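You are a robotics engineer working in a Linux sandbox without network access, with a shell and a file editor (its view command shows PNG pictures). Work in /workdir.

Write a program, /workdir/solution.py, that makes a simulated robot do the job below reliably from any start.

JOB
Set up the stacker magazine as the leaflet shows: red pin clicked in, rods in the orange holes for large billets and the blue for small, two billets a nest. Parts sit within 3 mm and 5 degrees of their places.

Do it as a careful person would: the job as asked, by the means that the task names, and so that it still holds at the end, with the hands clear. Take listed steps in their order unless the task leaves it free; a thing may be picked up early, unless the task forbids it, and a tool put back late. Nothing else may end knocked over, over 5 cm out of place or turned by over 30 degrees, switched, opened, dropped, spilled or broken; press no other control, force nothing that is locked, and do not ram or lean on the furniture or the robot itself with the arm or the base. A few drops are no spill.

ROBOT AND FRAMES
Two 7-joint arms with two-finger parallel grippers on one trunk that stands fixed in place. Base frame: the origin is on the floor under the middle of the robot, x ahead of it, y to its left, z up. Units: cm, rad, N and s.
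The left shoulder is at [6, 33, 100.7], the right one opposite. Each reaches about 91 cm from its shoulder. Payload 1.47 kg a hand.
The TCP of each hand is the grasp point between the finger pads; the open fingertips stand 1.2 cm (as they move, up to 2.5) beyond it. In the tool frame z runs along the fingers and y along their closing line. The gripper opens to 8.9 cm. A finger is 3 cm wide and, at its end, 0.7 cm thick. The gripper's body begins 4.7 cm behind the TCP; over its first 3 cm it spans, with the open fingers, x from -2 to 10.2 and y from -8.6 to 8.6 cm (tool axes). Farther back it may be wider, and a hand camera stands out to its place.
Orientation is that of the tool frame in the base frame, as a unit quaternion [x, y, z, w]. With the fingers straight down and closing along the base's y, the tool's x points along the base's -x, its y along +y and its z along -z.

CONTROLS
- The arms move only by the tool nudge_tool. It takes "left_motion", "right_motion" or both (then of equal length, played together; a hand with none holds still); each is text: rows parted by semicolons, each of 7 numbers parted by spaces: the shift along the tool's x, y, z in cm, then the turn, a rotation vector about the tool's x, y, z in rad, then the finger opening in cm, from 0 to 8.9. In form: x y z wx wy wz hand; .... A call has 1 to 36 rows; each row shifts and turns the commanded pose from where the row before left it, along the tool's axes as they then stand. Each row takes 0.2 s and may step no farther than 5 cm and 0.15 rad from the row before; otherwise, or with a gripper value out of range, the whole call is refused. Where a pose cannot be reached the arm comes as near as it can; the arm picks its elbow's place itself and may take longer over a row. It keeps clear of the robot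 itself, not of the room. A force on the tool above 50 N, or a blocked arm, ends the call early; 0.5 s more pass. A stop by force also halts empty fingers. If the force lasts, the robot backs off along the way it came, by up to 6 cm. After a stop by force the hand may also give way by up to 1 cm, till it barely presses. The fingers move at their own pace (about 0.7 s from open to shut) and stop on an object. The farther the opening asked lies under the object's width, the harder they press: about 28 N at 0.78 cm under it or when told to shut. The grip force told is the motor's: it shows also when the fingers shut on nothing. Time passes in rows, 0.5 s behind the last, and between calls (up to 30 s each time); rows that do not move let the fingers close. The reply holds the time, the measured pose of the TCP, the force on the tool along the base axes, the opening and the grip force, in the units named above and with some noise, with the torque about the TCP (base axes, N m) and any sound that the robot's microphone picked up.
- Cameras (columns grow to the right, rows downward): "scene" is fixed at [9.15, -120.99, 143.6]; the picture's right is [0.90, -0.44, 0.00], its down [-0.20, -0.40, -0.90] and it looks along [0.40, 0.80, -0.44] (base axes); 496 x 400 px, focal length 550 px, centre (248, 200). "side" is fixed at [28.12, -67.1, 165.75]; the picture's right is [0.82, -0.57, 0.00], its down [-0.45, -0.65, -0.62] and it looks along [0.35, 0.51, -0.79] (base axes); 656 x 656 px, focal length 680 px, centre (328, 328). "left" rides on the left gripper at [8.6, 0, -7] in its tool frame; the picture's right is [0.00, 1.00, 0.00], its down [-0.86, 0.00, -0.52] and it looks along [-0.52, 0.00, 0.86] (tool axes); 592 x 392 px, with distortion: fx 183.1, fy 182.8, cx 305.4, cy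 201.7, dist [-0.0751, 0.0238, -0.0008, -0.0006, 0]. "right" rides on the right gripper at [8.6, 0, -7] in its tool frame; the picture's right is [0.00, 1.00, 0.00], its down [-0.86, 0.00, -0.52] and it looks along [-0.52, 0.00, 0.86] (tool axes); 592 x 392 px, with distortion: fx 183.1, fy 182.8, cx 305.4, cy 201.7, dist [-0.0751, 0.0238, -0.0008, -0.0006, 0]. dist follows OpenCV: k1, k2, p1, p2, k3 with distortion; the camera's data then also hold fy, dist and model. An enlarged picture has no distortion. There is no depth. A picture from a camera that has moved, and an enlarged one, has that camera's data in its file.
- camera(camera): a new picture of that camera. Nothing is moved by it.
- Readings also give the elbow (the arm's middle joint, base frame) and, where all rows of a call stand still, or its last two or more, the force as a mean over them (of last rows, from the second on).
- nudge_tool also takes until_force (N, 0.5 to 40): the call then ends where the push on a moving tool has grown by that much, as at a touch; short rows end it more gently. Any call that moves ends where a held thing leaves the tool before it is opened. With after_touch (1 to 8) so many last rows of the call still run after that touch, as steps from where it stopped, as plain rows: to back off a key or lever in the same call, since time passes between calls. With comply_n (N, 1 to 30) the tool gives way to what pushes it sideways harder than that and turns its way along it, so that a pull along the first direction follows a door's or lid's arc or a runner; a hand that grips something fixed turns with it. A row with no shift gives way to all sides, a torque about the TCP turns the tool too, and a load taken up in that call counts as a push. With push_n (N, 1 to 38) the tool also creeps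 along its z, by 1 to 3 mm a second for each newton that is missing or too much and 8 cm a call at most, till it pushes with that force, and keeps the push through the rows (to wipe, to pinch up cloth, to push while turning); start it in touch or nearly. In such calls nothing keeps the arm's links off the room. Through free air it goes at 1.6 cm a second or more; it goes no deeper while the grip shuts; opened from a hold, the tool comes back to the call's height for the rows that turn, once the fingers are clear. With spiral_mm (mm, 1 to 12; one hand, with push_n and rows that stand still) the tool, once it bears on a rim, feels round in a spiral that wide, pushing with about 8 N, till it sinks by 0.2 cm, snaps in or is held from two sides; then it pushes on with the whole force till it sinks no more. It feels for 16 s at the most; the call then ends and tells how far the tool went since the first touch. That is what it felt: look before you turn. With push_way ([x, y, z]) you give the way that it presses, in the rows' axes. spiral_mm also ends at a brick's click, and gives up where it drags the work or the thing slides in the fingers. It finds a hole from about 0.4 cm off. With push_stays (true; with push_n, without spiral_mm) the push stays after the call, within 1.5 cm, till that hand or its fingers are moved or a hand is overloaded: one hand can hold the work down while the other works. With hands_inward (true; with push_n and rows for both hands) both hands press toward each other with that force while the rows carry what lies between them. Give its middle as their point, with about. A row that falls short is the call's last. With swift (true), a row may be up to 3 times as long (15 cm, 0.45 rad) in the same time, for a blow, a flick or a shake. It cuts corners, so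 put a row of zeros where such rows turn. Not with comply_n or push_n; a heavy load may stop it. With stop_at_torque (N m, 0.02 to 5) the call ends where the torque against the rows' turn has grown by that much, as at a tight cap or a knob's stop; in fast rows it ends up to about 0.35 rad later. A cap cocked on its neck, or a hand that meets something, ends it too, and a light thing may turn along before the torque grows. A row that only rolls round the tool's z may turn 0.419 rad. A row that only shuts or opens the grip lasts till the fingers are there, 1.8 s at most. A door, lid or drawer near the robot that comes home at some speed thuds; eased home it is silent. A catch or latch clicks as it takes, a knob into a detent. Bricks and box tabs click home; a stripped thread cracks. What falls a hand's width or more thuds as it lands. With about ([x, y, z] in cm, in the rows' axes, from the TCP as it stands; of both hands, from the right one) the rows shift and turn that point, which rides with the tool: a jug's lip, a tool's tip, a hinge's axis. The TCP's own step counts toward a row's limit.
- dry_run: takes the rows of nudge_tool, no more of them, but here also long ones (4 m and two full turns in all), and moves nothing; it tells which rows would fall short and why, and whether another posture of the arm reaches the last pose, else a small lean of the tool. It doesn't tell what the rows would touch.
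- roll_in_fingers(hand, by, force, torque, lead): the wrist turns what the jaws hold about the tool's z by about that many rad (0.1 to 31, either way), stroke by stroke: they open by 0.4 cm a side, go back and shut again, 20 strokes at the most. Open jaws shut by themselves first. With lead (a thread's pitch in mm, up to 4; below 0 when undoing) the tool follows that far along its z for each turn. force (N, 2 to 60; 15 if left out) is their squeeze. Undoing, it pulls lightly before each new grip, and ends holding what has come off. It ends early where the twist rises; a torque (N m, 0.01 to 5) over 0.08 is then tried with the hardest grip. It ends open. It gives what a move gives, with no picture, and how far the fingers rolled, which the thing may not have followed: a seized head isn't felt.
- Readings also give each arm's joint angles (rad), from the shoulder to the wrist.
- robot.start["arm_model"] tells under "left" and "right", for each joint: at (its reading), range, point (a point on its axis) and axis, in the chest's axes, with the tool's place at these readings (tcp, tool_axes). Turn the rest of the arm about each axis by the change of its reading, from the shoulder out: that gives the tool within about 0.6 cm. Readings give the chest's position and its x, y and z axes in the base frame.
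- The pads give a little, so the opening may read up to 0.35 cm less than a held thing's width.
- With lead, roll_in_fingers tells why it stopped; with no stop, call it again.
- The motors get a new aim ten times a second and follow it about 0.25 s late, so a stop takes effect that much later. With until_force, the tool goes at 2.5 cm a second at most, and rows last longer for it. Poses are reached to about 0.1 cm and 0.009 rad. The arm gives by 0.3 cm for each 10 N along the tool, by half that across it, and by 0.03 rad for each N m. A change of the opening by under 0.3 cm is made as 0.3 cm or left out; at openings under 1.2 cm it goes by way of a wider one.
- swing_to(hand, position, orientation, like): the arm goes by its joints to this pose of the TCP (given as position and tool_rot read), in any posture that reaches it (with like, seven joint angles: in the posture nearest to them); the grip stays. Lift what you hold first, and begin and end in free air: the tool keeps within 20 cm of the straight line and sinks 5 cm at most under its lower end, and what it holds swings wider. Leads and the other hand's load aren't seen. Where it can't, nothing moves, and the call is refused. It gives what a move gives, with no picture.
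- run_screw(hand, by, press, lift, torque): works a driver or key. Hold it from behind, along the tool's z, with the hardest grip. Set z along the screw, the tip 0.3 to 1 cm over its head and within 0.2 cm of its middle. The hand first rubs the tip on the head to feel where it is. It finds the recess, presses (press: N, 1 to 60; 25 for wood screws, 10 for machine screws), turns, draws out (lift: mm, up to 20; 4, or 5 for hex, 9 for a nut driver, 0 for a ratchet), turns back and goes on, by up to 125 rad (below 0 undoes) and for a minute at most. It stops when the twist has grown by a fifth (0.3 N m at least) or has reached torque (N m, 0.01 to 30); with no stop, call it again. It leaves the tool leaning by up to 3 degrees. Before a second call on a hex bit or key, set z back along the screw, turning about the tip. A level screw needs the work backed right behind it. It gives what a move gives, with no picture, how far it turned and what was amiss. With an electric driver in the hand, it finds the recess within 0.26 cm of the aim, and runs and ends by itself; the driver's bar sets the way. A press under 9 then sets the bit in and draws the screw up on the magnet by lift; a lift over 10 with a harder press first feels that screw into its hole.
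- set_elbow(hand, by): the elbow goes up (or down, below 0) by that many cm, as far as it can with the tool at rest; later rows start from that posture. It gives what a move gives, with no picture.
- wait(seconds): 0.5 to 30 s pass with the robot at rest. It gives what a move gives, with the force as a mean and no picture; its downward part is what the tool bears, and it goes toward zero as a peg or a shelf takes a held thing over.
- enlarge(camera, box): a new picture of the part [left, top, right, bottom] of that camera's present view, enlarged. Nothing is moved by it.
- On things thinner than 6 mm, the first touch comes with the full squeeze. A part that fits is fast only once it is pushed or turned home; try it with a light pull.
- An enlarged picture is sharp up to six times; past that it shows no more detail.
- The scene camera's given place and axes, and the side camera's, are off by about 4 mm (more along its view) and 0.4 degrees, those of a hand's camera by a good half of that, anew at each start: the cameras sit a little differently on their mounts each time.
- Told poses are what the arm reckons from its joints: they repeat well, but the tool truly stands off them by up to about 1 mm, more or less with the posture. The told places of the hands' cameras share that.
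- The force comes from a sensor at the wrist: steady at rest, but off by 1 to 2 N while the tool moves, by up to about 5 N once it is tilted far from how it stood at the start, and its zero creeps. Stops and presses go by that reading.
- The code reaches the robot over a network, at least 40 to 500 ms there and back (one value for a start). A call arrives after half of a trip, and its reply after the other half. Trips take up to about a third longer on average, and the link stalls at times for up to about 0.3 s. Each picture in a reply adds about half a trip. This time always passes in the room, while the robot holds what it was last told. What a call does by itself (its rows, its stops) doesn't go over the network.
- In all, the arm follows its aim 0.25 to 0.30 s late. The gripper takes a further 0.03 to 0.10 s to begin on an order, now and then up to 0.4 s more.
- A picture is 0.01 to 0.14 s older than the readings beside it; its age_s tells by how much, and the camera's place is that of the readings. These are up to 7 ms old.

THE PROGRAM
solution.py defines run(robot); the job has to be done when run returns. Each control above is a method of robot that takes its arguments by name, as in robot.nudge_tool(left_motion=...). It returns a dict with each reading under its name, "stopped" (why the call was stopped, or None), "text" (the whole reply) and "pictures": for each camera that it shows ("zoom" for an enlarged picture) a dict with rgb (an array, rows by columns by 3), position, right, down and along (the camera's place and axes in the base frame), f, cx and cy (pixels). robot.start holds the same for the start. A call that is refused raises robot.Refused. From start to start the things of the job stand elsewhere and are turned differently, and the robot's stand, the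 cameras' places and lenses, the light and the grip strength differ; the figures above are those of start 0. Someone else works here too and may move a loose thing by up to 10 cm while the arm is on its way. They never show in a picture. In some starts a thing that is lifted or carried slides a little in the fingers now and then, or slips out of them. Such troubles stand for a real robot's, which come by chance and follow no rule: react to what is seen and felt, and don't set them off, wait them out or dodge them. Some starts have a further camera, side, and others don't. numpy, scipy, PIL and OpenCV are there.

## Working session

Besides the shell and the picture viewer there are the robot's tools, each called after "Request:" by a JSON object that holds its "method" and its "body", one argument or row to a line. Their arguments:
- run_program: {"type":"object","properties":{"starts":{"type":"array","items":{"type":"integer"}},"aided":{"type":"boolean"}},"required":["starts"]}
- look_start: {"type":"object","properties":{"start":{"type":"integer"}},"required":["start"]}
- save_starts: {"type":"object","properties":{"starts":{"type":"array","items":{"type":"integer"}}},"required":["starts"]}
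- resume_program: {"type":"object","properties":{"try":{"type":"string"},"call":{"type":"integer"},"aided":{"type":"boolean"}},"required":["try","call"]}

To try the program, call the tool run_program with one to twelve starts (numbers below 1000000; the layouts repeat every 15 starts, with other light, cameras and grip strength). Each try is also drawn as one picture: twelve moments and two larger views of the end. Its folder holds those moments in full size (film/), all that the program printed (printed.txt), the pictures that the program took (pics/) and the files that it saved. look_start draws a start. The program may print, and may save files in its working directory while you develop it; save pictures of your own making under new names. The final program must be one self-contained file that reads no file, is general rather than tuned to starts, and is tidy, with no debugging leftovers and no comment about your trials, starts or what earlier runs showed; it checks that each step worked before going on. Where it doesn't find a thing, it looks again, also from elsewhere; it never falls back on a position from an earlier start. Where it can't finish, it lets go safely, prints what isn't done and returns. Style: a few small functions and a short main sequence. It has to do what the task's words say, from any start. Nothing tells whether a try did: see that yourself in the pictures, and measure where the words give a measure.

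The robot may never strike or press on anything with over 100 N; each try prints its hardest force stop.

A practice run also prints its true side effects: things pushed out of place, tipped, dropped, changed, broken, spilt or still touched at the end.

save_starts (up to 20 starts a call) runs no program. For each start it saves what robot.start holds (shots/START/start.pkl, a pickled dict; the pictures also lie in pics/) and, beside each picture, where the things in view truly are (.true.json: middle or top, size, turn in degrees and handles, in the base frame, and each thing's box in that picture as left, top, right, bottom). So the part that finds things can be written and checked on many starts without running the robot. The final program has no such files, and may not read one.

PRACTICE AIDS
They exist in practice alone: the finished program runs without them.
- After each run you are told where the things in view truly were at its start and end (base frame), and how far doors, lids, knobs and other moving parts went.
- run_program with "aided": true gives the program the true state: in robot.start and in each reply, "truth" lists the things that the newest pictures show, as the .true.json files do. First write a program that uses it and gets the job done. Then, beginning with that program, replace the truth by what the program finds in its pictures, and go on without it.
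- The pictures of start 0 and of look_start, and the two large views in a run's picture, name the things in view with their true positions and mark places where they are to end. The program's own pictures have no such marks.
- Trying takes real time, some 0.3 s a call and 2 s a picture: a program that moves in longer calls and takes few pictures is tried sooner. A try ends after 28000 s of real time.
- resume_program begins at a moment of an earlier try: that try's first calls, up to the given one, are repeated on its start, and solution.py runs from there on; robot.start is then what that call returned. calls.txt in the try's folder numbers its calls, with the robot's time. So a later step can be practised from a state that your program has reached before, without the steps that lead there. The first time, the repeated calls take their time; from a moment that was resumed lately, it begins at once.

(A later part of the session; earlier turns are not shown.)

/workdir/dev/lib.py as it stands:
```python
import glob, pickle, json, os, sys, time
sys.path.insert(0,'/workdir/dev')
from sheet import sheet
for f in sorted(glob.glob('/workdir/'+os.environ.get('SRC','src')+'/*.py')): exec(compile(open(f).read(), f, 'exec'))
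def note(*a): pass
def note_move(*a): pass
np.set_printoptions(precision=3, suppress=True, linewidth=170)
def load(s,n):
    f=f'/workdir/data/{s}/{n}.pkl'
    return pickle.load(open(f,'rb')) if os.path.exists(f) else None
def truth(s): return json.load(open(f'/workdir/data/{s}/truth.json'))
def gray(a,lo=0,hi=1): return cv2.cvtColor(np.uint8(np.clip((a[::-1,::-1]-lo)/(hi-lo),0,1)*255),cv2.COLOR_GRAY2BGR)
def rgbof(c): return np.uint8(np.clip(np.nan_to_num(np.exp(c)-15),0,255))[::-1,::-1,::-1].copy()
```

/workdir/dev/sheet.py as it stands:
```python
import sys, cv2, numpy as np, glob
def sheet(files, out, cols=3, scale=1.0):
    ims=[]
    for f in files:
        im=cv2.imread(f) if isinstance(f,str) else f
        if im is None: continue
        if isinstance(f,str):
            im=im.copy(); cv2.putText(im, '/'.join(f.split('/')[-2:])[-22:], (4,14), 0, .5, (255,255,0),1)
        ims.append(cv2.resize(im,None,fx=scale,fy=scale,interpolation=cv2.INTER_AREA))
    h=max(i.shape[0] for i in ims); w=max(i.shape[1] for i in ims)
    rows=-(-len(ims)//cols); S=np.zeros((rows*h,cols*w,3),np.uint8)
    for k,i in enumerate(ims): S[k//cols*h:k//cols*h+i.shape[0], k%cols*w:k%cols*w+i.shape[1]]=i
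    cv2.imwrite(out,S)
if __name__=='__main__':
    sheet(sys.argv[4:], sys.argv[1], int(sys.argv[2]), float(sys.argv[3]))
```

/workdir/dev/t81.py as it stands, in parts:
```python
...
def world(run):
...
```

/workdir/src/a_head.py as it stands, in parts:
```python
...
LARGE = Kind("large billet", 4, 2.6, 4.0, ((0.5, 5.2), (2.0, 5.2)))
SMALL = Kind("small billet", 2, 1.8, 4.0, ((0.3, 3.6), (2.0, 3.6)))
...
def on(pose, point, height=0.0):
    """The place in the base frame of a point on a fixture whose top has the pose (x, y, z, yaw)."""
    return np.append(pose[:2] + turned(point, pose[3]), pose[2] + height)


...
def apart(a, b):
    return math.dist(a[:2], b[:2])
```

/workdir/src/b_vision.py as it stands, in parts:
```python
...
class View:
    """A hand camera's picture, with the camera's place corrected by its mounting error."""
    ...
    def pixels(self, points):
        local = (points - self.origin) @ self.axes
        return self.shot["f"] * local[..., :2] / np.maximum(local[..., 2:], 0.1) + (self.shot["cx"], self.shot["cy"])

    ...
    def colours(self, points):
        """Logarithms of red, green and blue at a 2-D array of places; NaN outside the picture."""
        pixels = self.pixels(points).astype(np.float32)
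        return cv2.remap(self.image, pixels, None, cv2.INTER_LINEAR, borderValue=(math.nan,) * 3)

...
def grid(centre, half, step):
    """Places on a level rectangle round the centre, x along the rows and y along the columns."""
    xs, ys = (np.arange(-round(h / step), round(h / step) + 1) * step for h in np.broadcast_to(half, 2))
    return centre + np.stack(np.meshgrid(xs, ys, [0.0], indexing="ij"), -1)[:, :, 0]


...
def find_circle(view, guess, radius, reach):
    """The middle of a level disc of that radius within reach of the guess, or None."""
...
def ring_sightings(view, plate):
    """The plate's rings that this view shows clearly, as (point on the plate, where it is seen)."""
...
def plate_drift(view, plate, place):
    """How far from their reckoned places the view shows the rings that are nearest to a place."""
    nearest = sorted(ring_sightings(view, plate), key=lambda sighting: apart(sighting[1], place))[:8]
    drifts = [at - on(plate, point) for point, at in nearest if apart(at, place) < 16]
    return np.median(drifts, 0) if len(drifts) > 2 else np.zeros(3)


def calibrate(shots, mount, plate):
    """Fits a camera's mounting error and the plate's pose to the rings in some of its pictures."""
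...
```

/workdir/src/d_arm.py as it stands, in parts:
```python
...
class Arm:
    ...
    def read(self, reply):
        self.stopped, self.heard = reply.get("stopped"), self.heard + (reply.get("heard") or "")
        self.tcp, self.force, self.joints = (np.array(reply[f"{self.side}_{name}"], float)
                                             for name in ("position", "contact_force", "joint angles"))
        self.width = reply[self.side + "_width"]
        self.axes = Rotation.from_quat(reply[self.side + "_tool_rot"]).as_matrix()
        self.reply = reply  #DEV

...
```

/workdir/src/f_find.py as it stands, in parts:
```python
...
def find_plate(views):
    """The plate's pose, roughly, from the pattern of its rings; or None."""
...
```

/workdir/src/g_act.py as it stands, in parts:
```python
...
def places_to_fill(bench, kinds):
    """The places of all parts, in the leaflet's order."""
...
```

View /workdir/tmp/ends.png

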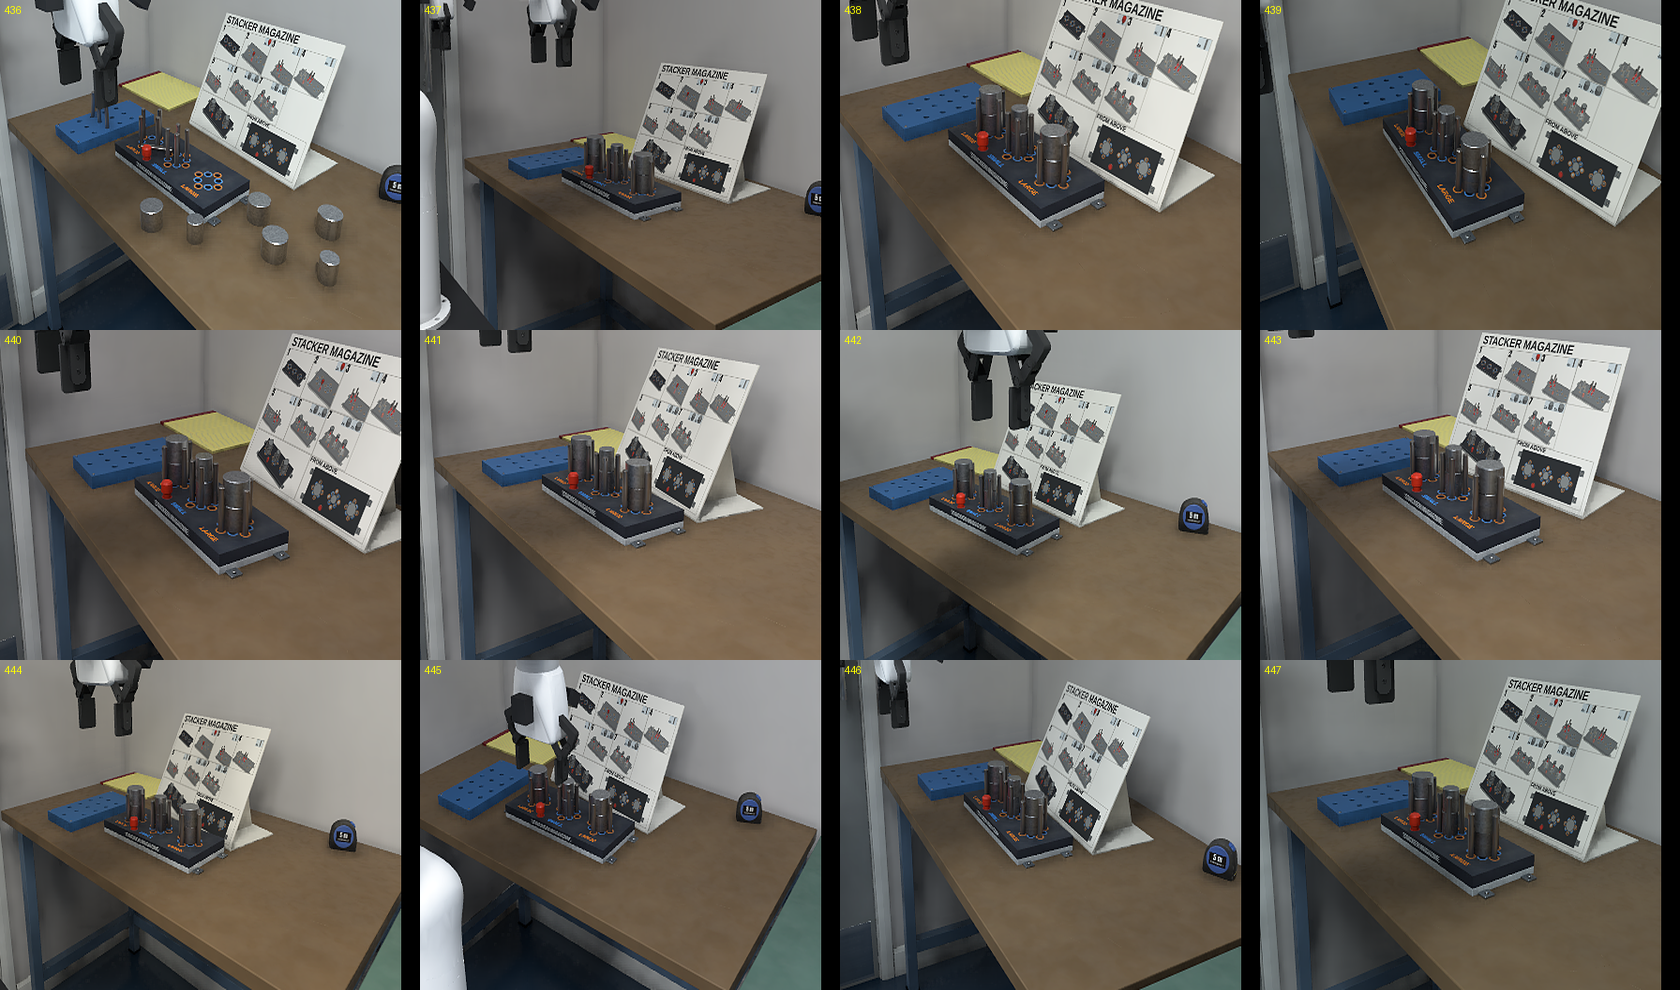

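```bash
cd /workdir && cat > dev/t88.py <<'EOF'
# top billets against their rods' tops and the rings, in the last picture over each nest
import sys
runs=sys.argv[1:]; sys.argv=['x','tmp/none.pkl']
exec(open('dev/t81.py').read().split('out=[]')[0])
for r in runs:
    b,M,nums,shot=world(r+'/pics/')
    goals=list(places_to_fill(b,[LARGE,SMALL,LARGE])); line=[]
    for k,g in enumerate(goals[-3:]):
        cand=[n for n in nums[-24:] if apart(shot(n)['position'],g.top)<7 and shot(n)['position'][2]<107]
        if not cand: line.append('-'); continue
        s=shot(cand[-1]); vs=[View(s,m) for m in M.values()]
        err=[np.median([apart(at,on(b.plate,p)) for p,at in ring_sightings(v,b.plate)] or [9]) for v in vs]
        v=vs[int(np.argmin(err))]
        c=find_circle(v,g.top,g.kind.radius,0.8)
        R=[(find_circle(v,q.top,0.6,0.6),q.top) for q in goals[1+4*k:5+4*k]]
        d=[a-t for a,t in R if a is not None]
        line.append('%s abs %s rods(%d) %s'%(cand[-1],None if c is None else ((c-g.top)[:2]*10).round(1),len(d),None if c is None or not d else ((c-g.top-np.mean(d,0))[:2]*10).round(1)))
    print(r[-3:],b.plate.round(2),' | '.join(line),flush=True)
EOF
(python dev/t88.py runs/049_start43[7-9] runs/049_start44[0-1] > tmp/c1.txt 2>&1 & python dev/t88.py runs/049_start44[2-7] > tmp/c2.txt 2>&1; wait); cat tmp/c1.txt tmp/c2.txt; grep -h CENTRE runs/03[3-4]*/log.txt | cut -c1-150 | head -50
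```

```text
437 [72.01 -3.49 77.23 -0.01] 591 abs [-0.9  0.3] rods(2) [ 0.5 -1. ] | 604 abs [-1.3  1.8] rods(4) [-0.9  0.7] | 620 abs [-1.   1.4] rods(3) [-1.1  0.1]
438 [71.96 -8.5  77.34 -0.  ] 502 abs [-1.6  0.6] rods(3) [-1.2 -0.4] | 516 abs [-1.   0.6] rods(4) [-0.3  0.1] | 523 abs [-0.7  1.1] rods(3) [-1.1  0.1]
439 [72.02 -8.52 77.14 -0.  ] 513 abs [0.1 0.6] rods(3) [-0.5  0.8] | 527 abs [ 1.3 -1.7] rods(4) [ 0.4 -1. ] | 542 abs [ 0.5 -0.7] rods(3) [ 0.  -0.3]
440 [71.96 -3.47 77.15 -0.  ] 523 abs [0.3 0.4] rods(3) [-0.8  0.8] | 537 abs [ 0.6 -0.6] rods(4) [-0.2 -0. ] | 544 abs [ 1.  -0.7] rods(3) [ 0.  -0.6]
441 [71.99 -3.49 77.2  -0.  ] 515 abs [-0.9 -0.9] rods(3) [-0.7 -0.6] | 529 abs [-0.5  0.9] rods(4) [-0.1  1.2] | 536 abs [-0.6 -0.2] rods(2) [-0.5 -0.2]
442 [71.94 11.52 77.26  0.  ] 553 abs [ 1.4 -0.2] rods(3) [-0.1  0.1] | 559 abs [ 1.2 -1. ] rods(4) [-0.  -0.5] | 573 abs [ 1.4 -0. ] rods(3) [0.5 0.7]
443 [ 72.05 -18.56  77.32  -0.  ] 612 abs [0.8 1.5] rods(3) [0.9 0.6] | 628 abs [-0.8  1. ] rods(4) [-0.1  0.9] | 636 abs [1.  0.1] rods(3) [1.2 0.2]
444 [72.01 -8.48 77.27 -0.01] 560 abs [-0.4  0.3] rods(3) [-0.2 -0.2] | 574 abs [0.1 0.9] rods(4) [-0.6  0.6] | 590 abs [0.2 1. ] rods(3) [-1.   0.6]
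445 [71.99 -8.52 77.33 -0.  ] 593 abs [-0.  -0.4] rods(3) [-0.3 -1.3] | 607 abs [-0.   0.6] rods(3) [0.  0.3] | 615 abs [0.1 0.3] rods(3) [-0.4 -0.2]
446 [71.96 -8.57 77.22  0.  ] 633 abs [0.3 1. ] rods(3) [-0.3  0. ] | 639 abs [ 0.8 -0.9] rods(4) [ 0.2 -1. ] | 653 abs [0.3 0.6] rods(3) [ 0.1 -0.2]
447 [72.09  1.4  77.29 -0.01] 581 abs [-1.9 -1.5] rods(3) [-0.  -0.9] | 596 abs [-0.6 -1.2] rods(4) [-0.5 -0.4] | 604 abs [-0.6  0. ] rods(2) [-2.1 -1.5]
CENTRE large billet lower [0.   0.03 0.  ] drift [-0.03 -0.07  0.  ] ('truth', [71.9, 3.0, 79.2])
CENTRE large billet lower [0.   0.04 0.  ] drift [-0.03 -0.07  0.  ] ('truth', [72.0, 2.9, 79.2])
CENTRE small billet lower [ 0.04 -0.15  0.  ] drift [ 0.   -0.06  0.  ] ('truth', [72.1, -8.7, 79.2])
CENTRE small billet lower [-0.08 -0.11  0.  ] drift [ 0.   -0.06  0.  ] ('truth', [71.9, -8.6, 79.2])
CENTRE large billet lower [ 0.21 -0.15  0.  ] drift [-0.03 -0.06  0.  ] ('truth', [72.2, -20.2, 79.2])
CENTRE large billet lower [0.24 0.02 0.  ] drift [-0.03 -0.06  0.  ] ('truth', [72.2, -20.0, 79.2])
CENTRE large billet lower [ 0.22 -0.01  0.  ] drift [-0.03 -0.06  0.  ] ('truth', [72.2, -20.1, 79.2])
CENTRE large billet top [ 0.17 -0.08  0.  ] drift [-0.03 -0.07  0.  ] 
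CENTRE large billet top [0.04 0.02 0.  ] drift [-0.03 -0.07  0.  ] 
CENTRE small billet top [-0.15  0.27  0.  ] drift [ 0.   -0.06  0.  ] 
CENTRE small billet top [ 0.04 -0.03  0.  ] drift [ 0.   -0.06  0.  ] 
CENTRE large billet top [0.05 0.04 0.  ] drift [-0.03 -0.06  0.  ] ('truth', [72.0, -20.0, 83.2])
CENTRE large billet lower [-0.1  -0.01  0.  ] drift [ 0.   -0.03  0.  ] ('truth', [71.9, 7.9, 79.2])
CENTRE large billet lower [-0.09  0.03  0.  ] drift [ 0.   -0.03  0.  ] ('truth', [71.9, 8.0, 79.2])
CENTRE small billet lower [-0.12 -0.03  0.  ] drift [-0.03 -0.03  0.  ] 
CENTRE small billet lower [-0.13 -0.11  0.  ] drift [-0.03 -0.03  0.  ] 
CENTRE large billet lower [-0.11 -0.15  0.  ] drift [ 0.03 -0.03  0.  ] ('truth', [71.8, -15.2, 79.2])
CENTRE large billet lower [-0.13  0.02  0.  ] drift [ 0.03 -0.03  0.  ] ('truth', [71.8, -15.1, 79.2])
CENTRE large billet top [0.14 0.09 0.  ] drift [ 0.   -0.03  0.  ] 
CENTRE large billet top [0.02 0.04 0.  ] drift [ 0.   -0.03  0.  ] 
CENTRE small billet top [-0.07  0.06  0.  ] drift [-0.03 -0.03  0.  ] ('truth', [71.9, -3.5, 83.2])
CENTRE large billet top [ 0.06 -0.    0.  ] drift [ 0.03 -0.03  0.  ] ('truth', [72.0, -15.1, 83.2])
CENTRE large billet lower [-0.14 -0.05  0.  ] drift [ 0.03 -0.06  0.  ] ('truth', [71.9, 7.9, 79.2])
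CENTRE large billet lower [-0.15  0.04  0.  ] drift [ 0.03 -0.06  0.  ] ('truth', [71.8, 7.9, 79.2])
CENTRE small billet lower [-0.   -0.11  0.  ] drift [ 0.   -0.04  0.  ] 
CENTRE small billet lower [-0.03 -0.12  0.  ] drift [ 0.   -0.04  0.  ] 
CENTRE large billet lower [-0.07 -0.06  0.  ] drift [ 0.   -0.06  0.  ] ('truth', [71.8, -15.2, 79.2])
CENTRE large billet lower [-0.07  0.05  0.  ] drift [ 0.   -0.06  0.  ] ('truth', [71.8, -15.1, 79.2])
CENTRE large billet top [-0.13  0.16  0.  ] drift [ 0.03 -0.06  0.  ] ('truth', [71.8, 8.0, 83.2])
CENTRE large billet top [-0.    0.01  0.  ] drift [ 0.03 -0.06  0.  ] ('truth', [71.9, 7.9, 83.2])
CENTRE small billet top [0.11 0.36 0.  ] drift [ 0.   -0.04  0.  ] ('truth', [72.0, -3.2, 83.2])
CENTRE small billet top [-0.07 -0.05  0.  ] drift [ 0.   -0.04  0.  ] ('truth', [71.8, -3.6, 83.2])
CENTRE large billet top [0.01 0.04 0.  ] drift [ 0.   -0.06  0.  ] 
CENTRE large billet lower [-0.02 -0.03  0.  ] drift [0. 0. 0.] ('truth', [72.0, 23.0, 79.2])
CENTRE large billet lower [-0.04 -0.05  0.  ] drift [0. 0. 0.] ('truth', [72.0, 23.0, 79.2])
CENTRE small billet lower [-0.08 -0.04  0.  ] drift [-0.03  0.    0.  ] ('truth', [71.9, 11.5, 79.2])
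CENTRE small billet lower [-0.04  0.    0.  ] drift [-0.03  0.    0.  ] ('truth', [72.0, 11.5, 79.2])
CENTRE large billet lower [ 0.17 -0.15  0.  ] drift [0.09 0.01 0.  ] ('truth', [72.2, -0.2, 79.2])
CENTRE large billet lower [0.18 0.06 0.  ] drift [0.09 0.01 0.  ] ('truth', [72.2, 0.0, 79.2])
CENTRE large billet top [-0.04 -0.11  0.  ] drift [0. 0. 0.] 
CENTRE small billet top [0.16 0.01 0.  ] drift [-0.03  0.    0.  ] 
CENTRE small billet top [ 0.01 -0.03  0.  ] drift [-0.03  0.    0.  ] 
CENTRE large billet top [-0.09 -0.04  0.  ] drift [0.09 0.01 0.  ] ('truth', [71.9, -0.1, 83.2])
```

```bash
cd /workdir && cat > dev/t89.py <<'EOF'
import sys
sys.argv=['x','tmp/none.pkl']
exec(open('dev/t81.py').read().split('out=[]')[0])
import lib
lib.note=lambda *a: print(*a)
b,M,nums,shot=world('runs/049_start447/pics/'); print(b.plate,M)
goals=list(places_to_fill(b,[LARGE,SMALL,LARGE])); g=goals[-1]
T=[]
for n in (59,604):
    v=View(shot(n),M['right']); print(n,v.origin,'drift',plate_drift(v,b.plate,g.top))
    c=find_circle(v,g.top,2.6,0.8)
    for q in goals[9:13]: find_circle(v,q.top,0.6,0.6)
    im=rgbof(v.colours(grid(g.top,6,0.02)))
    if c is not None: cv2.circle(im,(int(300-(c-g.top)[1]/0.02),int(300-(c-g.top)[0]/0.02)),130,(0,0,255),1)
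    T.append(im)
cv2.imwrite('tmp/c.png',np.hstack(T))
EOF
python dev/t89.py
```

```text
plate 0.7369828940781731 [72.25  1.25 76.61  0.  ]
calibrate [ 0.076 -0.109 -0.238 -0.005 -0.001 -0.    72.048  1.389 77.257 -0.   ] [24, 17, 24, 16] 0.19165166345077558
calibrate [ 0.073 -0.107 -0.221 -0.005 -0.001 -0.    72.05   1.388 77.238 -0.   ] [24, 17, 24, 16] 0.16842728950302405
calibrate [-0.004 -0.241 -0.257 -0.017 -0.006  0.02  72.146  1.405 77.34  -0.025] [24, 14, 24, 17] 0.519698216464481
calibrate [-0.01  -0.248 -0.266 -0.018 -0.006  0.02  72.139  1.404 77.344 -0.024] [24, 14, 24, 17] 0.5135144080860855
[72.094  1.396 77.291 -0.012] {'left': array([ 0.073, -0.107, -0.221, -0.005, -0.001, -0.   ]), 'right': array([-0.01 , -0.248, -0.266, -0.018, -0.006,  0.02 ])}
59 [ 58.193  25.32  117.351] drift [-1.155  0.345  0.   ]
   circle [ 71.955 -10.103  85.291] off [-3.61 -3.61] r 2.600 of 2.60 score 0.00 share 0.00 False
   circle [ 75.29  -10.143  84.291] off [-1.395 -1.395] r 0.600 of 0.60 score 0.00 share 0.00 False
   circle [71.996 -6.768 84.291] off [-0.408 -0.035] r 0.561 of 0.60 score 0.00 share 0.18 False
   circle [ 71.915 -13.438  84.291] off [-1.395 -1.395] r 0.600 of 0.60 score 0.00 share 0.00 False
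   circle [ 68.62  -10.063  84.291] off [-1.395 -1.395] r 0.600 of 0.60 score 0.00 share 0.00 False
604 [ 74.505  -7.556 101.701] drift [0. 0. 0.]
   circle [ 71.955 -10.103  85.291] off [-0.064  0.004] r 2.591 of 2.60 score 0.71 share 0.98 True
   circle [ 75.29  -10.143  84.291] off [0.125 0.155] r 0.612 of 0.60 score 0.72 share 0.90 True
   circle [71.996 -6.768 84.291] off [0.178 0.16 ] r 0.618 of 0.60 score 0.82 share 0.92 True
   circle [ 71.915 -13.438  84.291] off [0.077 0.083] r 0.486 of 0.60 score 0.45 share 0.80 False
   circle [ 68.62  -10.063  84.291] off [-0.177  0.193] r 0.579 of 0.60 score 0.41 share 0.77 False
```

View /workdir/tmp/c.png

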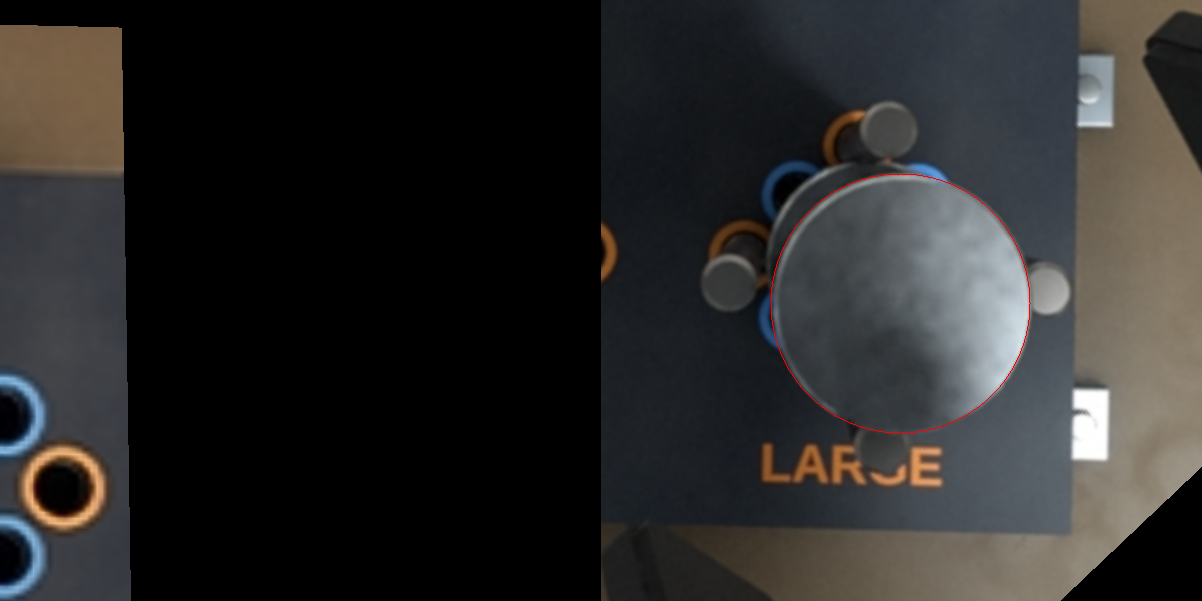

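```bash
cd /workdir && cat > dev/t90.py <<'EOF'
# calibration quality per run and arm; keeps the sightings for experiments
from lib import *
from PIL import Image
out={}
for r in sys.argv[2:]:
    run=r+'/pics/'
    nums=[int(f[-12:-9]) for f in sorted(glob.glob(run+'*_zoom.png')) if f[-13]=='/']
    def shot(n):
        j=json.load(open(run+'%03d_zoom.json'%n)); d={k:np.array(v) if isinstance(v,list) else v for k,v in j.items()}
        d['rgb']=np.array(Image.open(run+'%03d_zoom.png'%n).convert('RGB')); return d
    plate=find_plate([View(shot(n),np.zeros(6)) for n in nums[:2]])
    sides=['left' if shot(n)['position'][1]>0 else 'right' for n in nums[:2]]
    own={sides[0]:[nums[0]],sides[1]:[nums[1]]}
    own[sides[1]]+=nums[2:5]; own[sides[0]]+=nums[5:8]
    for side,ns in own.items():
        o=[shot(n) for n in ns]; m,p=calibrate(o,*calibrate(o,np.zeros(6),plate))
        S=[];res=[]
        for s in o:
            v=View(s,m); f=ring_sightings(v,p)
            S.append(({k:x for k,x in s.items() if k!='rgb'},np.array([a for a,_ in f]),v.pixels(np.array([a for _,a in f]))))
            res.append(np.sqrt(np.mean((v.pixels(np.array([on(p,a) for a,_ in f]))-S[-1][2])**2)))
        out[r[-3:],side]=(m,p,S)
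        print(r[-3:],side[0],m[:3].round(2),(m[3:]*1000).round(0),p[:3].round(2),'yaw%.0f'%(p[3]*1000),'res',np.round(res,2),'age',[s['age_s'] for s in o],flush=True)
pickle.dump(out,open(sys.argv[1],'wb'))
EOF
(python dev/t90.py tmp/k1.pkl runs/049_start4* runs/035_start4* > tmp/c1.txt 2>&1 & python dev/t90.py tmp/k2.pkl runs/041_start4* runs/039_start4* > tmp/c2.txt 2>&1; wait); cat tmp/c1.txt tmp/c2.txt | sed -E 's/  +/ /g; s/np.float64//g' | cut -c1-150
```

```text
436 r [-0.21 -0.11 0.03] [-3. 1. 0.] [71.92 -8.47 77.23] yaw-1 res [0.11 0.19 0.16 0.18] age [0.049, 0.026, 0.039, 0.03]
436 l [ 0.25 -0.1 0.11] [ 0. -2. -5.] [72.03 -8.59 77.23] yaw1 res [0.15 0.28 0.29 0.33] age [0.047, 0.052, 0.052, 0.038]
437 l [ 0.18 -0.09 -0.14] [ 0. 1. -2.] [72.04 -3.56 77.27] yaw-6 res [0.08 0.19 0.18 0.2 ] age [0.04, 0.048, 0.042, 0.041]
437 r [-0.16 -0.18 -0.38] [-8. 2. 1.] [71.99 -3.41 77.18] yaw-4 res [0.13 0.2 0.19 0.15] age [0.027, 0.017, 0.03, 0.036]
438 r [-0.06 0.29 0.39] [ 4. -1. 2.] [71.93 -8.44 77.25] yaw1 res [0.09 0.16 0.11 0.2 ] age [0.032, 0.028, 0.045, 0.019]
438 l [0.14 0.1 0.28] [-1. -2. -1.] [72. -8.57 77.44] yaw-3 res [0.09 0.17 0.14 0.25] age [0.027, 0.016, 0.044, 0.024]
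439 r [-0.01 -0.33 -0.19] [-1. 1. 6.] [72.04 -8.61 77.05] yaw-3 res [0.15 0.2 0.22 0.18] age [0.105, 0.101, 0.096, 0.097]
439 l [ 0.05 -0.15 -0.45] [-4. -3. -2.] [72. -8.43 77.23] yaw-1 res [0.19 0.37 0.39 0.32] age [0.102, 0.086, 0.084, 0.104]
440 l [-0.02 0.16 0.29] [ 4. 3. -1.] [71.9 -3.43 77.11] yaw-1 res [0.1 0.17 0.16 0.19] age [0.024, 0.025, 0.025, 0.042]
440 r [ 0.17 -0.04 -0.03] [-3. -1. -1.] [72.01 -3.5 77.19] yaw0 res [0.09 0.17 0.16 0.12] age [0.04, 0.034, 0.018, 0.038]
441 l [-0. -0.01 0.44] [2. 0. 2.] [72.03 -3.48 77.18] yaw-1 res [0.11 0.28 0.16 0.21] age [0.118, 0.106, 0.098, 0.104]
441 r [-0.05 -0.16 0.11] [-5. 4. -0.] [71.95 -3.5 77.22] yaw-2 res [0.14 0.16 0.16 0.14] age [0.107, 0.103, 0.126, 0.119]
442 l [ 0.16 -0.09 -0.04] [2. 6. 1.] [72.05 11.49 77.28] yaw-2 res [0.03 0.14 0.12 0.23] age [0.028, 0.016, 0.039, 0.029]
442 r [-0.02 0.15 -0.49] [ 0. -0. -6.] [71.83 11.56 77.23] yaw7 res [0.25 0.37 0.3 0.36] age [0.041, 0.047, 0.042, 0.039]
443 l [-0.11 -0.07 -0.22] [2. 2. 0.] [ 72.06 -18.52 77.24] yaw-2 res [0.13 0.22 0.2 0.15] age [0.03, 0.052, 0.028, 0.05]
443 r [ 0.05 -0.1 -0.24] [-4. 4. 8.] [ 72.04 -18.6 77.4 ] yaw-4 res [0.13 0.15 0.15 0.2 ] age [0.045, 0.024, 0.047, 0.036]
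444 r [ 0.21 0.04 -0.23] [-0. 2. 10.] [72.07 -8.47 77.28] yaw-9 res [0.09 0.25 0.22 0.19] age [0.032, 0.032, 0.025, 0.042]
444 l [ 0.03 -0.13 0.05] [1. 2. 3.] [71.94 -8.49 77.27] yaw-2 res [0.1 0.16 0.14 0.21] age [0.043, 0.045, 0.039, 0.043]
445 r [ 0.15 -0.11 0.16] [-1. 1. 4.] [72.05 -8.47 77.36] yaw-2 res [0.1 0.19 0.18 0.13] age [0.129, 0.107, 0.125, 0.116]
445 l [ 0.22 0.11 -0.01] [0. 7. 3.] [71.94 -8.58 77.29] yaw-2 res [0.14 0.24 0.2 0.26] age [0.115, 0.125, 0.096, 0.097]
446 r [ 0.17 -0.02 0.11] [ 2. 2. -0.] [71.97 -8.52 77.09] yaw1 res [0.08 0.22 0.2 0.22] age [0.113, 0.12, 0.127, 0.114]
446 l [-0. -0.26 -0.13] [ 2. 1. -2.] [71.95 -8.63 77.34] yaw0 res [0.09 0.17 0.11 0.21] age [0.103, 0.105, 0.109, 0.111]
447 l [ 0.07 -0.11 -0.22] [-5. -1. -0.] [72.05 1.39 77.24] yaw-0 res [0.11 0.19 0.18 0.27] age [0.122, 0.123, 0.106, 0.099]
447 r [-0.01 -0.25 -0.27] [-18. -6. 20.] [72.14 1.4 77.34] yaw-24 res [0.22 0.63 0.56 0.59] age [0.112, 0.126, 0.117, 0.123]
400 r [0.16 0.1 0.16] [-1. 0. 2.] [72.07 -8.58 77.05] yaw-4 res [0.08 0.16 0.13 0.16] age [0.089, 0.083, 0.095, 0.106]
400 l [0.08 0.07 0.37] [4. 4. 5.] [71.81 -8.68 77.29] yaw-6 res [0.09 0.16 0.16 0.19] age [0.078, 0.078, 0.096, 0.088]
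401 r [-0.11 -0.1 -0.12] [ 2. -0. -2.] [72.03 -8.49 77.24] yaw-4 res [0.06 0.18 0.18 0.12] age [0.1, 0.103, 0.088, 0.116]
401 l [-0.12 -0.04 0.07] [2. 0. 1.] [72.01 -8.56 77.24] yaw-2 res [0.08 0.13 0.09 0.2 ] age [0.121, 0.102, 0.103, 0.124]
402 l [ 0.04 -0.16 0.26] [-4. 3. 2.] [72.01 1.51 77.32] yaw-1 res [0.19 0.16 0.15 0.17] age [0.072, 0.093, 0.096, 0.081]
402 r [ 0.07 -0.51 0.37] [-13. -1. 7.] [72.14 1.3 77.36] yaw-11 res [0.18 0.33 0.27 0.31] age [0.082, 0.095, 0.071, 0.07]
403 r [-0.15 -0.3 0.51] [1. 2. 1.] [ 72.01 -13.45 77.35] yaw-1 res [0.06 0.17 0.12 0.17] age [0.033, 0.033, 0.02, 0.043]
403 l [-0.18 0.1 0.48] [3. 2. 1.] [ 72.07 -13.46 77.24] yaw-0 res [0.14 0.16 0.1 0.15] age [0.048, 0.043, 0.046, 0.039]
404 r [ 0.27 -0.06 0.04] [-1. 3. 0.] [71.98 -3.51 77.25] yaw-1 res [0.09 0.17 0.09 0.1 ] age [0.02, 0.037, 0.036, 0.046]
404 l [-0.07 -0.03 -0.05] [1. 2. 6.] [72.01 -3.58 77.24] yaw-1 res [0.12 0.16 0.13 0.17] age [0.033, 0.016, 0.026, 0.025]
405 r [-0.07 -0.23 0.25] [-3. 3. 1.] [72.03 -8.62 77.26] yaw-4 res [0.15 0.2 0.14 0.13] age [0.051, 0.033, 0.034, 0.032]
405 l [ 0.12 0.01 -0.14] [-2. 1. 2.] [72.01 -8.42 77. ] yaw-1 res [0.12 0.24 0.23 0.24] age [0.037, 0.042, 0.038, 0.053]
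406 r [-0.03 -0.16 -0.23] [-1. 1. -2.] [72.06 -8.66 77.22] yaw-5 res [0.08 0.15 0.17 0.22] age [0.036, 0.027, 0.046, 0.032]
406 l [0.29 0.39 0.48] [-3. 3. 4.] [72. -8.43 77.45] yaw-4 res [0.11 0.15 0.15 0.24] age [0.019, 0.03, 0.028, 0.047]
407 l [-0.01 0.04 -0.37] [-1. 0. 5.] [71.97 -3.51 77.28] yaw-5 res [0.07 0.2 0.12 0.13] age [0.048, 0.022, 0.021, 0.023]
407 r [ 0.01 -0.14 -0.27] [-2. 4. 3.] [71.91 -3.43 77.25] yaw-1 res [0.06 0.21 0.12 0.18] age [0.033, 0.035, 0.022, 0.026]
408 r [-0.09 0.04 0.33] [2. 3. 1.] [72.03 -8.52 77.21] yaw-3 res [0.06 0.17 0.16 0.18] age [0.05, 0.046, 0.049, 0.053]
408 l [ 0.03 -0.04 -0.31] [ 2. 1. -1.] [71.99 -8.45 77.29] yaw0 res [0.15 0.24 0.27 0.26] age [0.051, 0.025, 0.049, 0.042]
409 r [ 0.01 -0.09 -0.01] [-3. 2. 2.] [72.05 -8.53 77.28] yaw1 res [0.08 0.14 0.11 0.19] age [0.044, 0.047, 0.048, 0.043]
409 l [-0.01 -0.03 -0.11] [-3. 1. 5.] [72. -8.63 77.3 ] yaw-1 res [0.16 0.17 0.18 0.26] age [0.04, 0.044, 0.029, 0.034]
410 l [ 0.16 -0.03 -0.36] [-1. 1. 2.] [72.07 -3.55 77.28] yaw-2 res [0.08 0.17 0.11 0.17] age [0.049, 0.032, 0.054, 0.025]
410 r [ 0.32 -0.15 -0.03] [-0. -1. 0.] [72. -3.59 77.21] yaw-3 res [0.1 0.21 0.14 0.21] age [0.031, 0.028, 0.05, 0.041]
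411 l [ 0.13 0.07 -0.28] [-3. -0. 2.] [71.97 -3.43 77.25] yaw-1 res [0.04 0.18 0.13 0.15] age [0.035, 0.049, 0.042, 0.053]
411 r [ 0.03 -0.1 -0.16] [1. 1. 2.] [72.03 -3.6 77.22] yaw-3 res [0.11 0.16 0.1 0.16] age [0.049, 0.026, 0.037, 0.027]
424 r [-0.16 -0.1 -0.17] [ 2. -2. 6.] [71.94 -8.55 77.13] yaw-6 res [0.07 0.27 0.24 0.19] age [0.094, 0.105, 0.095, 0.105]
424 l [-0.22 -0.07 -0.09] [-1. 1. 1.] [71.97 -8.46 77.26] yaw-2 res [0.11 0.25 0.17 0.22] age [0.116, 0.101, 0.118, 0.091]
425 l [ 0.08 -0.06 -0.13] [-0. 1. -4.] [71.9 -3.61 77.31] yaw4 res [0.15 0.22 0.27 0.28] age [0.043, 0.053, 0.047, 0.041]
425 r [-0.18 -0.09 -0.33] [-1. 0. -1.] [72.09 -3.61 77.33] yaw-1 res [0.04 0.17 0.14 0.14] age [0.024, 0.044, 0.045, 0.039]
426 l [-0.05 0.16 0.2 ] [-1. -2. 2.] [71.95 -3.52 77.28] yaw-2 res [0.07 0.14 0.13 0.2 ] age [0.022, 0.034, 0.036, 0.038]
426 r [-0.26 0.01 -0.01] [ 2. -1. -0.] [72.05 -3.58 77.33] yaw0 res [0.08 0.18 0.16 0.17] age [0.025, 0.055, 0.023, 0.052]
427 r [-0.15 0.22 -0.07] [-3. 3. -1.] [72.06 11.38 77.42] yaw-1 res [0.12 0.1 0.15 0.19] age [0.041, 0.031, 0.026, 0.027]
427 l [ 0.06 -0.08 0.16] [-5. 0. 2.] [72.05 11.46 77.32] yaw-4 res [0.11 0.18 0.18 0.21] age [0.035, 0.027, 0.035, 0.033]
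428 l [-0.08 -0.08 -0.1 ] [2. 3. 8.] [ 72.04 -18.46 77.24] yaw1 res [0.15 0.16 0.14 0.16] age [0.034, 0.024, 0.044, 0.051]
428 r [-0.08 -0.03 0.45] [ 0. -3. -0.] [ 71.92 -18.52 77.27] yaw3 res [0.03 0.12 0.16 0.2 ] age [0.043, 0.03, 0.037, 0.028]
429 l [-0.03 -0.03 -0.14] [-3. 1. 4.] [71.96 -8.5 77.18] yaw-1 res [0.1 0.18 0.15 0.21] age [0.017, 0.035, 0.037, 0.046]
429 r [-0.19 0.11 -0.27] [-2. -2. 3.] [71.99 -8.59 77.18] yaw-1 res [0.09 0.15 0.1 0.12] age [0.023, 0.016, 0.028, 0.044]
430 r [-0.05 0.21 0.27] [-2. -2. -2.] [72. -8.58 77.26] yaw-0 res [0.11 0.13 0.11 0.12] age [0.026, 0.026, 0.023, 0.023]
430 l [-0. -0.25 0.27] [-2. -4. 3.] [71.94 -8.54 77.32] yaw-1 res [0.12 0.26 0.18 0.24] age [0.018, 0.025, 0.021, 0.042]
431 r [0.01 0.02 0.36] [ 0. -1. -3.] [71.95 -8.56 77.14] yaw-1 res [0.07 0.15 0.16 0.18] age [0.045, 0.031, 0.053, 0.041]
431 l [-0.03 0.1 0.18] [-1. -4. -2.] [72.03 -8.49 77.22] yaw1 res [0.1 0.15 0.19 0.21] age [0.032, 0.046, 0.031, 0.029]
432 l [-0.04 0.1 -0.36] [ 3. -2. 6.] [72.03 1.52 77.09] yaw-5 res [0.1 0.24 0.25 0.27] age [0.098, 0.079, 0.08, 0.075]
432 r [-0.05 0. -0.02] [-2. -1. 1.] [71.89 1.49 77.17] yaw5 res [0.16 0.21 0.1 0.14] age [0.097, 0.092, 0.09, 0.081]
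433 r [-0.35 0.43 -0.09] [0. 3. 5.] [ 72.01 -13.6 77.29] yaw-7 res [0.04 0.15 0.11 0.14] age [0.018, 0.042, 0.043, 0.024]
433 l [-0.21 0.18 0.31] [ 2. 3. -0.] [ 72.01 -13.48 77.31] yaw-3 res [0.09 0.13 0.08 0.13] age [0.025, 0.048, 0.036, 0.034]
434 l [-0.04 0.16 -0.31] [-2. 2. -0.] [71.97 -3.54 77.15] yaw-3 res [0.06 0.15 0.12 0.13] age [0.043, 0.038, 0.035, 0.04]
434 r [-0.08 -0.03 0.29] [-1. 0. 2.] [71.9 -3.41 77.3 ] yaw-1 res [0.13 0.2 0.1 0.22] age [0.037, 0.041, 0.032, 0.013]
435 r [0.33 0.09 0.13] [ 3. 0. -1.] [72.04 -8.58 77.2 ] yaw-5 res [0.1 0.33 0.15 0.2 ] age [0.123, 0.113, 0.13, 0.111]
435 l [ 0.15 -0.07 -0.33] [-1. -2. 2.] [72.09 -8.48 77.16] yaw-3 res [0.14 0.24 0.23 0.21] age [0.118, 0.113, 0.128, 0.119]
412 l [-0.06 0.07 -0.13] [ 0. 1. -2.] [71.94 11.4 77.23] yaw-0 res [0.09 0.14 0.17 0.18] age [0.082, 0.08, 0.089, 0.074]
412 r [-0.22 0.05 -0.07] [-3. 6. -1.] [71.98 11.52 77.25] yaw1 res [0.21 0.38 0.25 0.26] age [0.087, 0.068, 0.081, 0.063]
413 l [-0.09 -0.08 -0.57] [-0. -2. 3.] [ 72.04 -18.5 77.38] yaw1 res [0.07 0.14 0.1 0.2 ] age [0.044, 0.023, 0.019, 0.027]
413 r [-0.26 -0.05 0. ] [ 2. -2. -3.] [ 72.08 -18.59 77.25] yaw-2 res [0.05 0.15 0.15 0.22] age [0.017, 0.048, 0.04, 0.047]
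414 r [-0.05 -0.15 0.58] [-2. -1. -7.] [71.94 -8.47 77.03] yaw-3 res [0.05 0.28 0.15 0.32] age [0.073, 0.1, 0.079, 0.084]
414 l [-0.2 0.04 -0.08] [-4. -2. -3.] [71.92 -8.6 77.2 ] yaw-2 res [0.14 0.29 0.3 0.37] age [0.082, 0.073, 0.089, 0.069]
415 r [0.29 0.09 0.34] [-2. 0. 4.] [71.95 -8.56 77.08] yaw-3 res [0.11 0.27 0.18 0.23] age [0.094, 0.095, 0.078, 0.09]
415 l [-0.16 0.18 -0.16] [6. 4. 7.] [71.96 -8.62 77.4 ] yaw-7 res [0.19 0.32 0.33 0.36] age [0.074, 0.063, 0.061, 0.066]
416 r [0.19 0.12 0.09] [ 1. 2. -4.] [71.94 -8.53 77.24] yaw1 res [0.1 0.16 0.13 0.19] age [0.04, 0.041, 0.023, 0.02]
416 l [-0.16 0.22 -0.11] [ 1. -3. 2.] [71.93 -8.58 77.19] yaw-2 res [0.11 0.18 0.14 0.17] age [0.042, 0.043, 0.04, 0.023]
417 l [-0.1 -0.24 -0.63] [-3. 1. 2.] [72.05 1.45 77.26] yaw0 res [0.15 0.19 0.18 0.22] age [0.034, 0.033, 0.039, 0.022]
417 r [-0.08 -0.27 -0.35] [-7. 3. 1.] [71.98 1.5 77.29] yaw-2 res [0.14 0.2 0.17 0.16] age [0.049, 0.049, 0.052, 0.025]
418 r [ 0.01 -0.18 0.43] [-1. -0. -6.] [ 71.81 -13.54 76.96] yaw7 res [0.11 0.22 0.21 0.24] age [0.027, 0.024, 0.038, 0.035]
418 l [ 0.04 -0.05 -0.14] [ 3. -2. -3.] [ 71.96 -13.45 77.3 ] yaw-1 res [0.07 0.13 0.12 0.14] age [0.032, 0.023, 0.05, 0.026]
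419 r [-0. 0.01 0.73] [-3. 3. 4.] [72.06 -3.53 77.26] yaw-6 res [0.08 0.19 0.16 0.12] age [0.032, 0.034, 0.054, 0.034]
419 l [-0.16 -0.12 -0.08] [1. 2. 6.] [71.96 -3.51 77.35] yaw-4 res [0.1 0.14 0.1 0.16] age [0.055, 0.043, 0.023, 0.023]
420 r [ 0.1 0.09 -0.05] [-2. 2. 2.] [72.01 -8.54 77.22] yaw-1 res [0.09 0.13 0.09 0.14] age [0.024, 0.013, 0.031, 0.038]
420 l [ 0.25 -0.33 -0.16] [-1. -3. -1.] [71.91 -8.7 77.25] yaw-4 res [0.06 0.16 0.11 0.19] age [0.017, 0.038, 0.045, 0.026]
421 r [ 0.04 -0.02 0.09] [ 0. -1. 10.] [71.99 -8.52 77.34] yaw-4 res [0.07 0.22 0.13 0.12] age [0.044, 0.03, 0.056, 0.054]
421 l [-0.09 -0.09 0.04] [ 7. -4. 1.] [72.06 -8.39 77.3 ] yaw-1 res [0.12 0.2 0.15 0.18] age [0.037, 0.022, 0.027, 0.023]
422 l [-0.14 -0.27 -0.32] [ 2. -2. 2.] [71.92 -3.47 77.32] yaw-1 res [0.12 0.22 0.14 0.12] age [0.022, 0.041, 0.047, 0.038]
422 r [ 0.05 -0.07 0.31] [-3. -0. 0.] [71.97 -3.57 77.21] yaw-2 res [0.12 0.1 0.14 0.16] age [0.034, 0.042, 0.023, 0.014]
423 r [ 0.01 -0.15 0.23] [-2. -4. 9.] [72.04 -8.57 77.19] yaw-13 res [0.1 0.14 0.18 0.21] age [0.031, 0.026, 0.04, 0.031]
423 l [ 0.15 -0.12 -0.08] [ 5. -2. 1.] [71.96 -8.58 77.29] yaw-5 res [0.12 0.14 0.11 0.2 ] age [0.032, 0.042, 0.033, 0.053]
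```

```bash
cd /workdir && cat > dev/t91.py <<'EOF'
from lib import *
K=pickle.load(open('tmp/k1.pkl','rb')); K.update(pickle.load(open('tmp/k2.pkl','rb')))
def px(s,m,P):
    axes=np.column_stack([s['right'],s['down'],s['along']]); o=s['position']+axes@m[:3]; A=axes@Rotation.from_rotvec(m[3:6]).as_matrix()
    l=(P-o)@A; u=l[:,:2]/l[:,2:]
    u=u*(1+m[9]*np.sum(u**2,1,keepdims=True))
    return s['f']*(u*(1+m[6]+np.array([0,m[10]]))+m[7:9])+(s['cx'],s['cy'])
def fit(S,p0,prior):
    prior=np.array(prior)
    def mis(p):
        e=[px(s,p[:11],np.array([on(p[11:],a) for a in pts]))-pix for s,pts,pix in S]
        return np.concatenate([*map(np.ravel,e),p[:11]/prior])
    f=least_squares(mis,np.concatenate([np.zeros(11),p0]),loss='soft_l1',f_scale=0.7,x_scale=np.r_[prior,.1,.1,.1,.005])
    return f.x,np.sqrt(np.mean(f.fun[:-11]**2))
e=1e-6
base=[.3]*3+[.005]*3
for name,pr in dict(none=[e]*5,f=[.01,e,e,e,e],c=[e,.01,.01,e,e],fc=[.01,.01,.01,e,e],fck=[.01,.01,.01,.01,e],all=[.01,.01,.01,.01,.005]).items():
    R=[];X=[]
    for k,(m,p,S) in K.items():
        x,r=fit(S,p,base+pr); X.append(x); R.append([x[11]-72,(x[12]-1.5+2.5)%5-2.5,x[13]-77.2,x[14]*10,r])
        if k in(('447','right'),('402','right'),('442','right')): print('   ',k,x[:3].round(2),(x[3:11]*1000).round(0),x[11:].round(3),round(r,2))
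    R=np.array(R); print(name,'mean',R.mean(0).round(3),'sd',R.std(0).round(3),'max',np.abs(R-R.mean(0)).max(0).round(2),'\n   params sd',np.std(X,0)[:3].round(2),(np.std(X,0)[3:11]*1000).round(1),'mean',(np.mean(X,0)[3:11]*1000).round(1),flush=True)
EOF
time python dev/t91.py
```

```text
    ('442', 'right') [-0.02  0.14 -0.5 ] [ 0. -0. -6. -0.  0. -0.  0.  0.] [71.829 11.555 77.237  0.007] 0.32
    ('447', 'right') [-0.01 -0.24 -0.27] [-17.  -6.  20.   0.   0.  -0.   0.   0.] [72.141  1.405 77.345 -0.024] 0.5
    ('402', 'right') [ 0.08 -0.52  0.36] [-14.  -2.   7.   0.  -0.  -0.  -0.   0.] [72.139  1.302 77.367 -0.011] 0.26
none mean [-0.008 -0.032  0.046 -0.021  0.167] sd [0.063 0.068 0.09  0.038 0.057] max [0.18 0.17 0.29 0.22 0.34] 
   params sd [0.14 0.15 0.27] [3.5 2.4 3.9 0.  0.  0.  0.  0. ] mean [-0.8  0.5  1.5  0.  -0.  -0.   0.   0. ]
    ('442', 'right') [-0.05  0.12 -0.36] [-1.  1. -5. -5.  0. -0.  0.  0.] [71.833 11.552 77.232  0.007] 0.32
    ('447', 'right') [-0.   -0.23 -0.31] [-17.  -6.  19.   2.   0.  -0.   0.   0.] [72.139  1.406 77.345 -0.024] 0.5
    ('402', 'right') [ 0.11 -0.48  0.17] [-12.  -3.   6.   7.  -0.  -0.  -0.   0.] [72.133  1.306 77.365 -0.011] 0.26
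f mean [-0.008 -0.032  0.046 -0.021  0.166] sd [0.063 0.068 0.09  0.038 0.055] max [0.18 0.17 0.29 0.22 0.34] 
   params sd [0.14 0.15 0.25] [3.2 2.3 3.9 2.8 0.  0.  0.  0. ] mean [-0.8  0.3  1.4  0.3 -0.  -0.   0.   0. ]
    ('442', 'right') [ 0.07 -0.12 -0.45] [  2.  -0.  -0.  -0.   3. -12.  -0.   0.] [71.863 11.526 77.201  0.003] 0.21
    ('447', 'right') [ 0.16 -0.49 -0.27] [ -1.  -1.  29.  -0.  11. -27.  -0.   0.] [72.183  1.401 77.352 -0.032] 0.27
    ('402', 'right') [ 0.05 -0.61  0.35] [ -5.  -0.   9.   0.   0. -13.   0.   0.] [72.143  1.304 77.361 -0.013] 0.22
c mean [-0.007 -0.031  0.045 -0.019  0.151] sd [0.064 0.068 0.09  0.046 0.031] max [0.19 0.17 0.29 0.3  0.12] 
   params sd [0.15 0.17 0.27] [1.7 2.  4.8 0.  2.3 4.4 0.  0. ] mean [-0.2  0.1  1.3  0.  -1.  -1.2  0.   0. ]
    ('442', 'right') [ 0.03 -0.14 -0.35] [  2.   0.   0.  -4.   2. -13.  -0.   0.] [71.866 11.524 77.199  0.002] 0.21
    ('447', 'right') [ 0.14 -0.51 -0.17] [ -1.  -0.  30.  -4.  11. -28.   0.   0.] [72.187  1.399 77.353 -0.033] 0.26
    ('402', 'right') [ 0.08 -0.58  0.23] [ -4.  -1.   9.   5.   0. -13.   0.   0.] [72.139  1.306 77.36  -0.012] 0.22
fc mean [-0.007 -0.031  0.045 -0.019  0.151] sd [0.064 0.068 0.09  0.047 0.03 ] max [0.19 0.17 0.29 0.31 0.11] 
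   params sd [0.14 0.17 0.24] [1.7 1.9 4.8 2.4 2.2 4.3 0.  0. ] mean [-0.1  0.1  1.3  0.2 -0.9 -1.3  0.   0. ]
    ('442', 'right') [ 0.03 -0.13 -0.35] [  2.   1.   0.  -4.   3. -13.  -1.   0.] [71.865 11.524 77.198  0.002] 0.21
    ('447', 'right') [ 0.14 -0.51 -0.16] [ -1.  -0.  30.  -4.  10. -28.   1.   0.] [72.187  1.399 77.353 -0.033] 0.26
    ('402', 'right') [ 0.07 -0.58  0.23] [ -4.  -1.   9.   5.   0. -13.   0.   0.] [72.139  1.306 77.36  -0.012] 0.22
fck mean [-0.007 -0.031  0.045 -0.019  0.15 ] sd [0.064 0.068 0.09  0.047 0.03 ] max [0.19 0.17 0.29 0.31 0.11] 
   params sd [0.14 0.17 0.24] [1.6 1.6 4.8 2.2 2.4 4.4 1.3 0. ] mean [-0.1  0.1  1.3  0.2 -0.9 -1.3  0.1  0. ]
    ('442', 'right') [ 0.02 -0.12 -0.35] [  2.   1.   0.  -4.   3. -12.  -1.   1.] [71.868 11.526 77.189  0.003] 0.21
    ('447', 'right') [ 0.12 -0.49 -0.17] [ -1.   0.  29.  -5.  10. -27.   1.   2.] [72.185  1.401 77.355 -0.032] 0.26
    ('402', 'right') [ 0.05 -0.55  0.22] [ -4.  -1.   8.   4.  -0. -12.   0.   2.] [72.139  1.308 77.358 -0.012] 0.22
all mean [-0.006 -0.032  0.043 -0.019  0.146] sd [0.065 0.068 0.09  0.046 0.029] max [0.19 0.17 0.29 0.3  0.11] 
   params sd [0.14 0.17 0.23] [1.6 1.6 4.7 2.3 2.4 4.2 1.3 0.6] mean [-0.   0.1  1.2 -0.1 -0.8 -0.9  0.3  0.9]
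real	0m47.472s
user	0m46.977s
sys	0m0.138s
```

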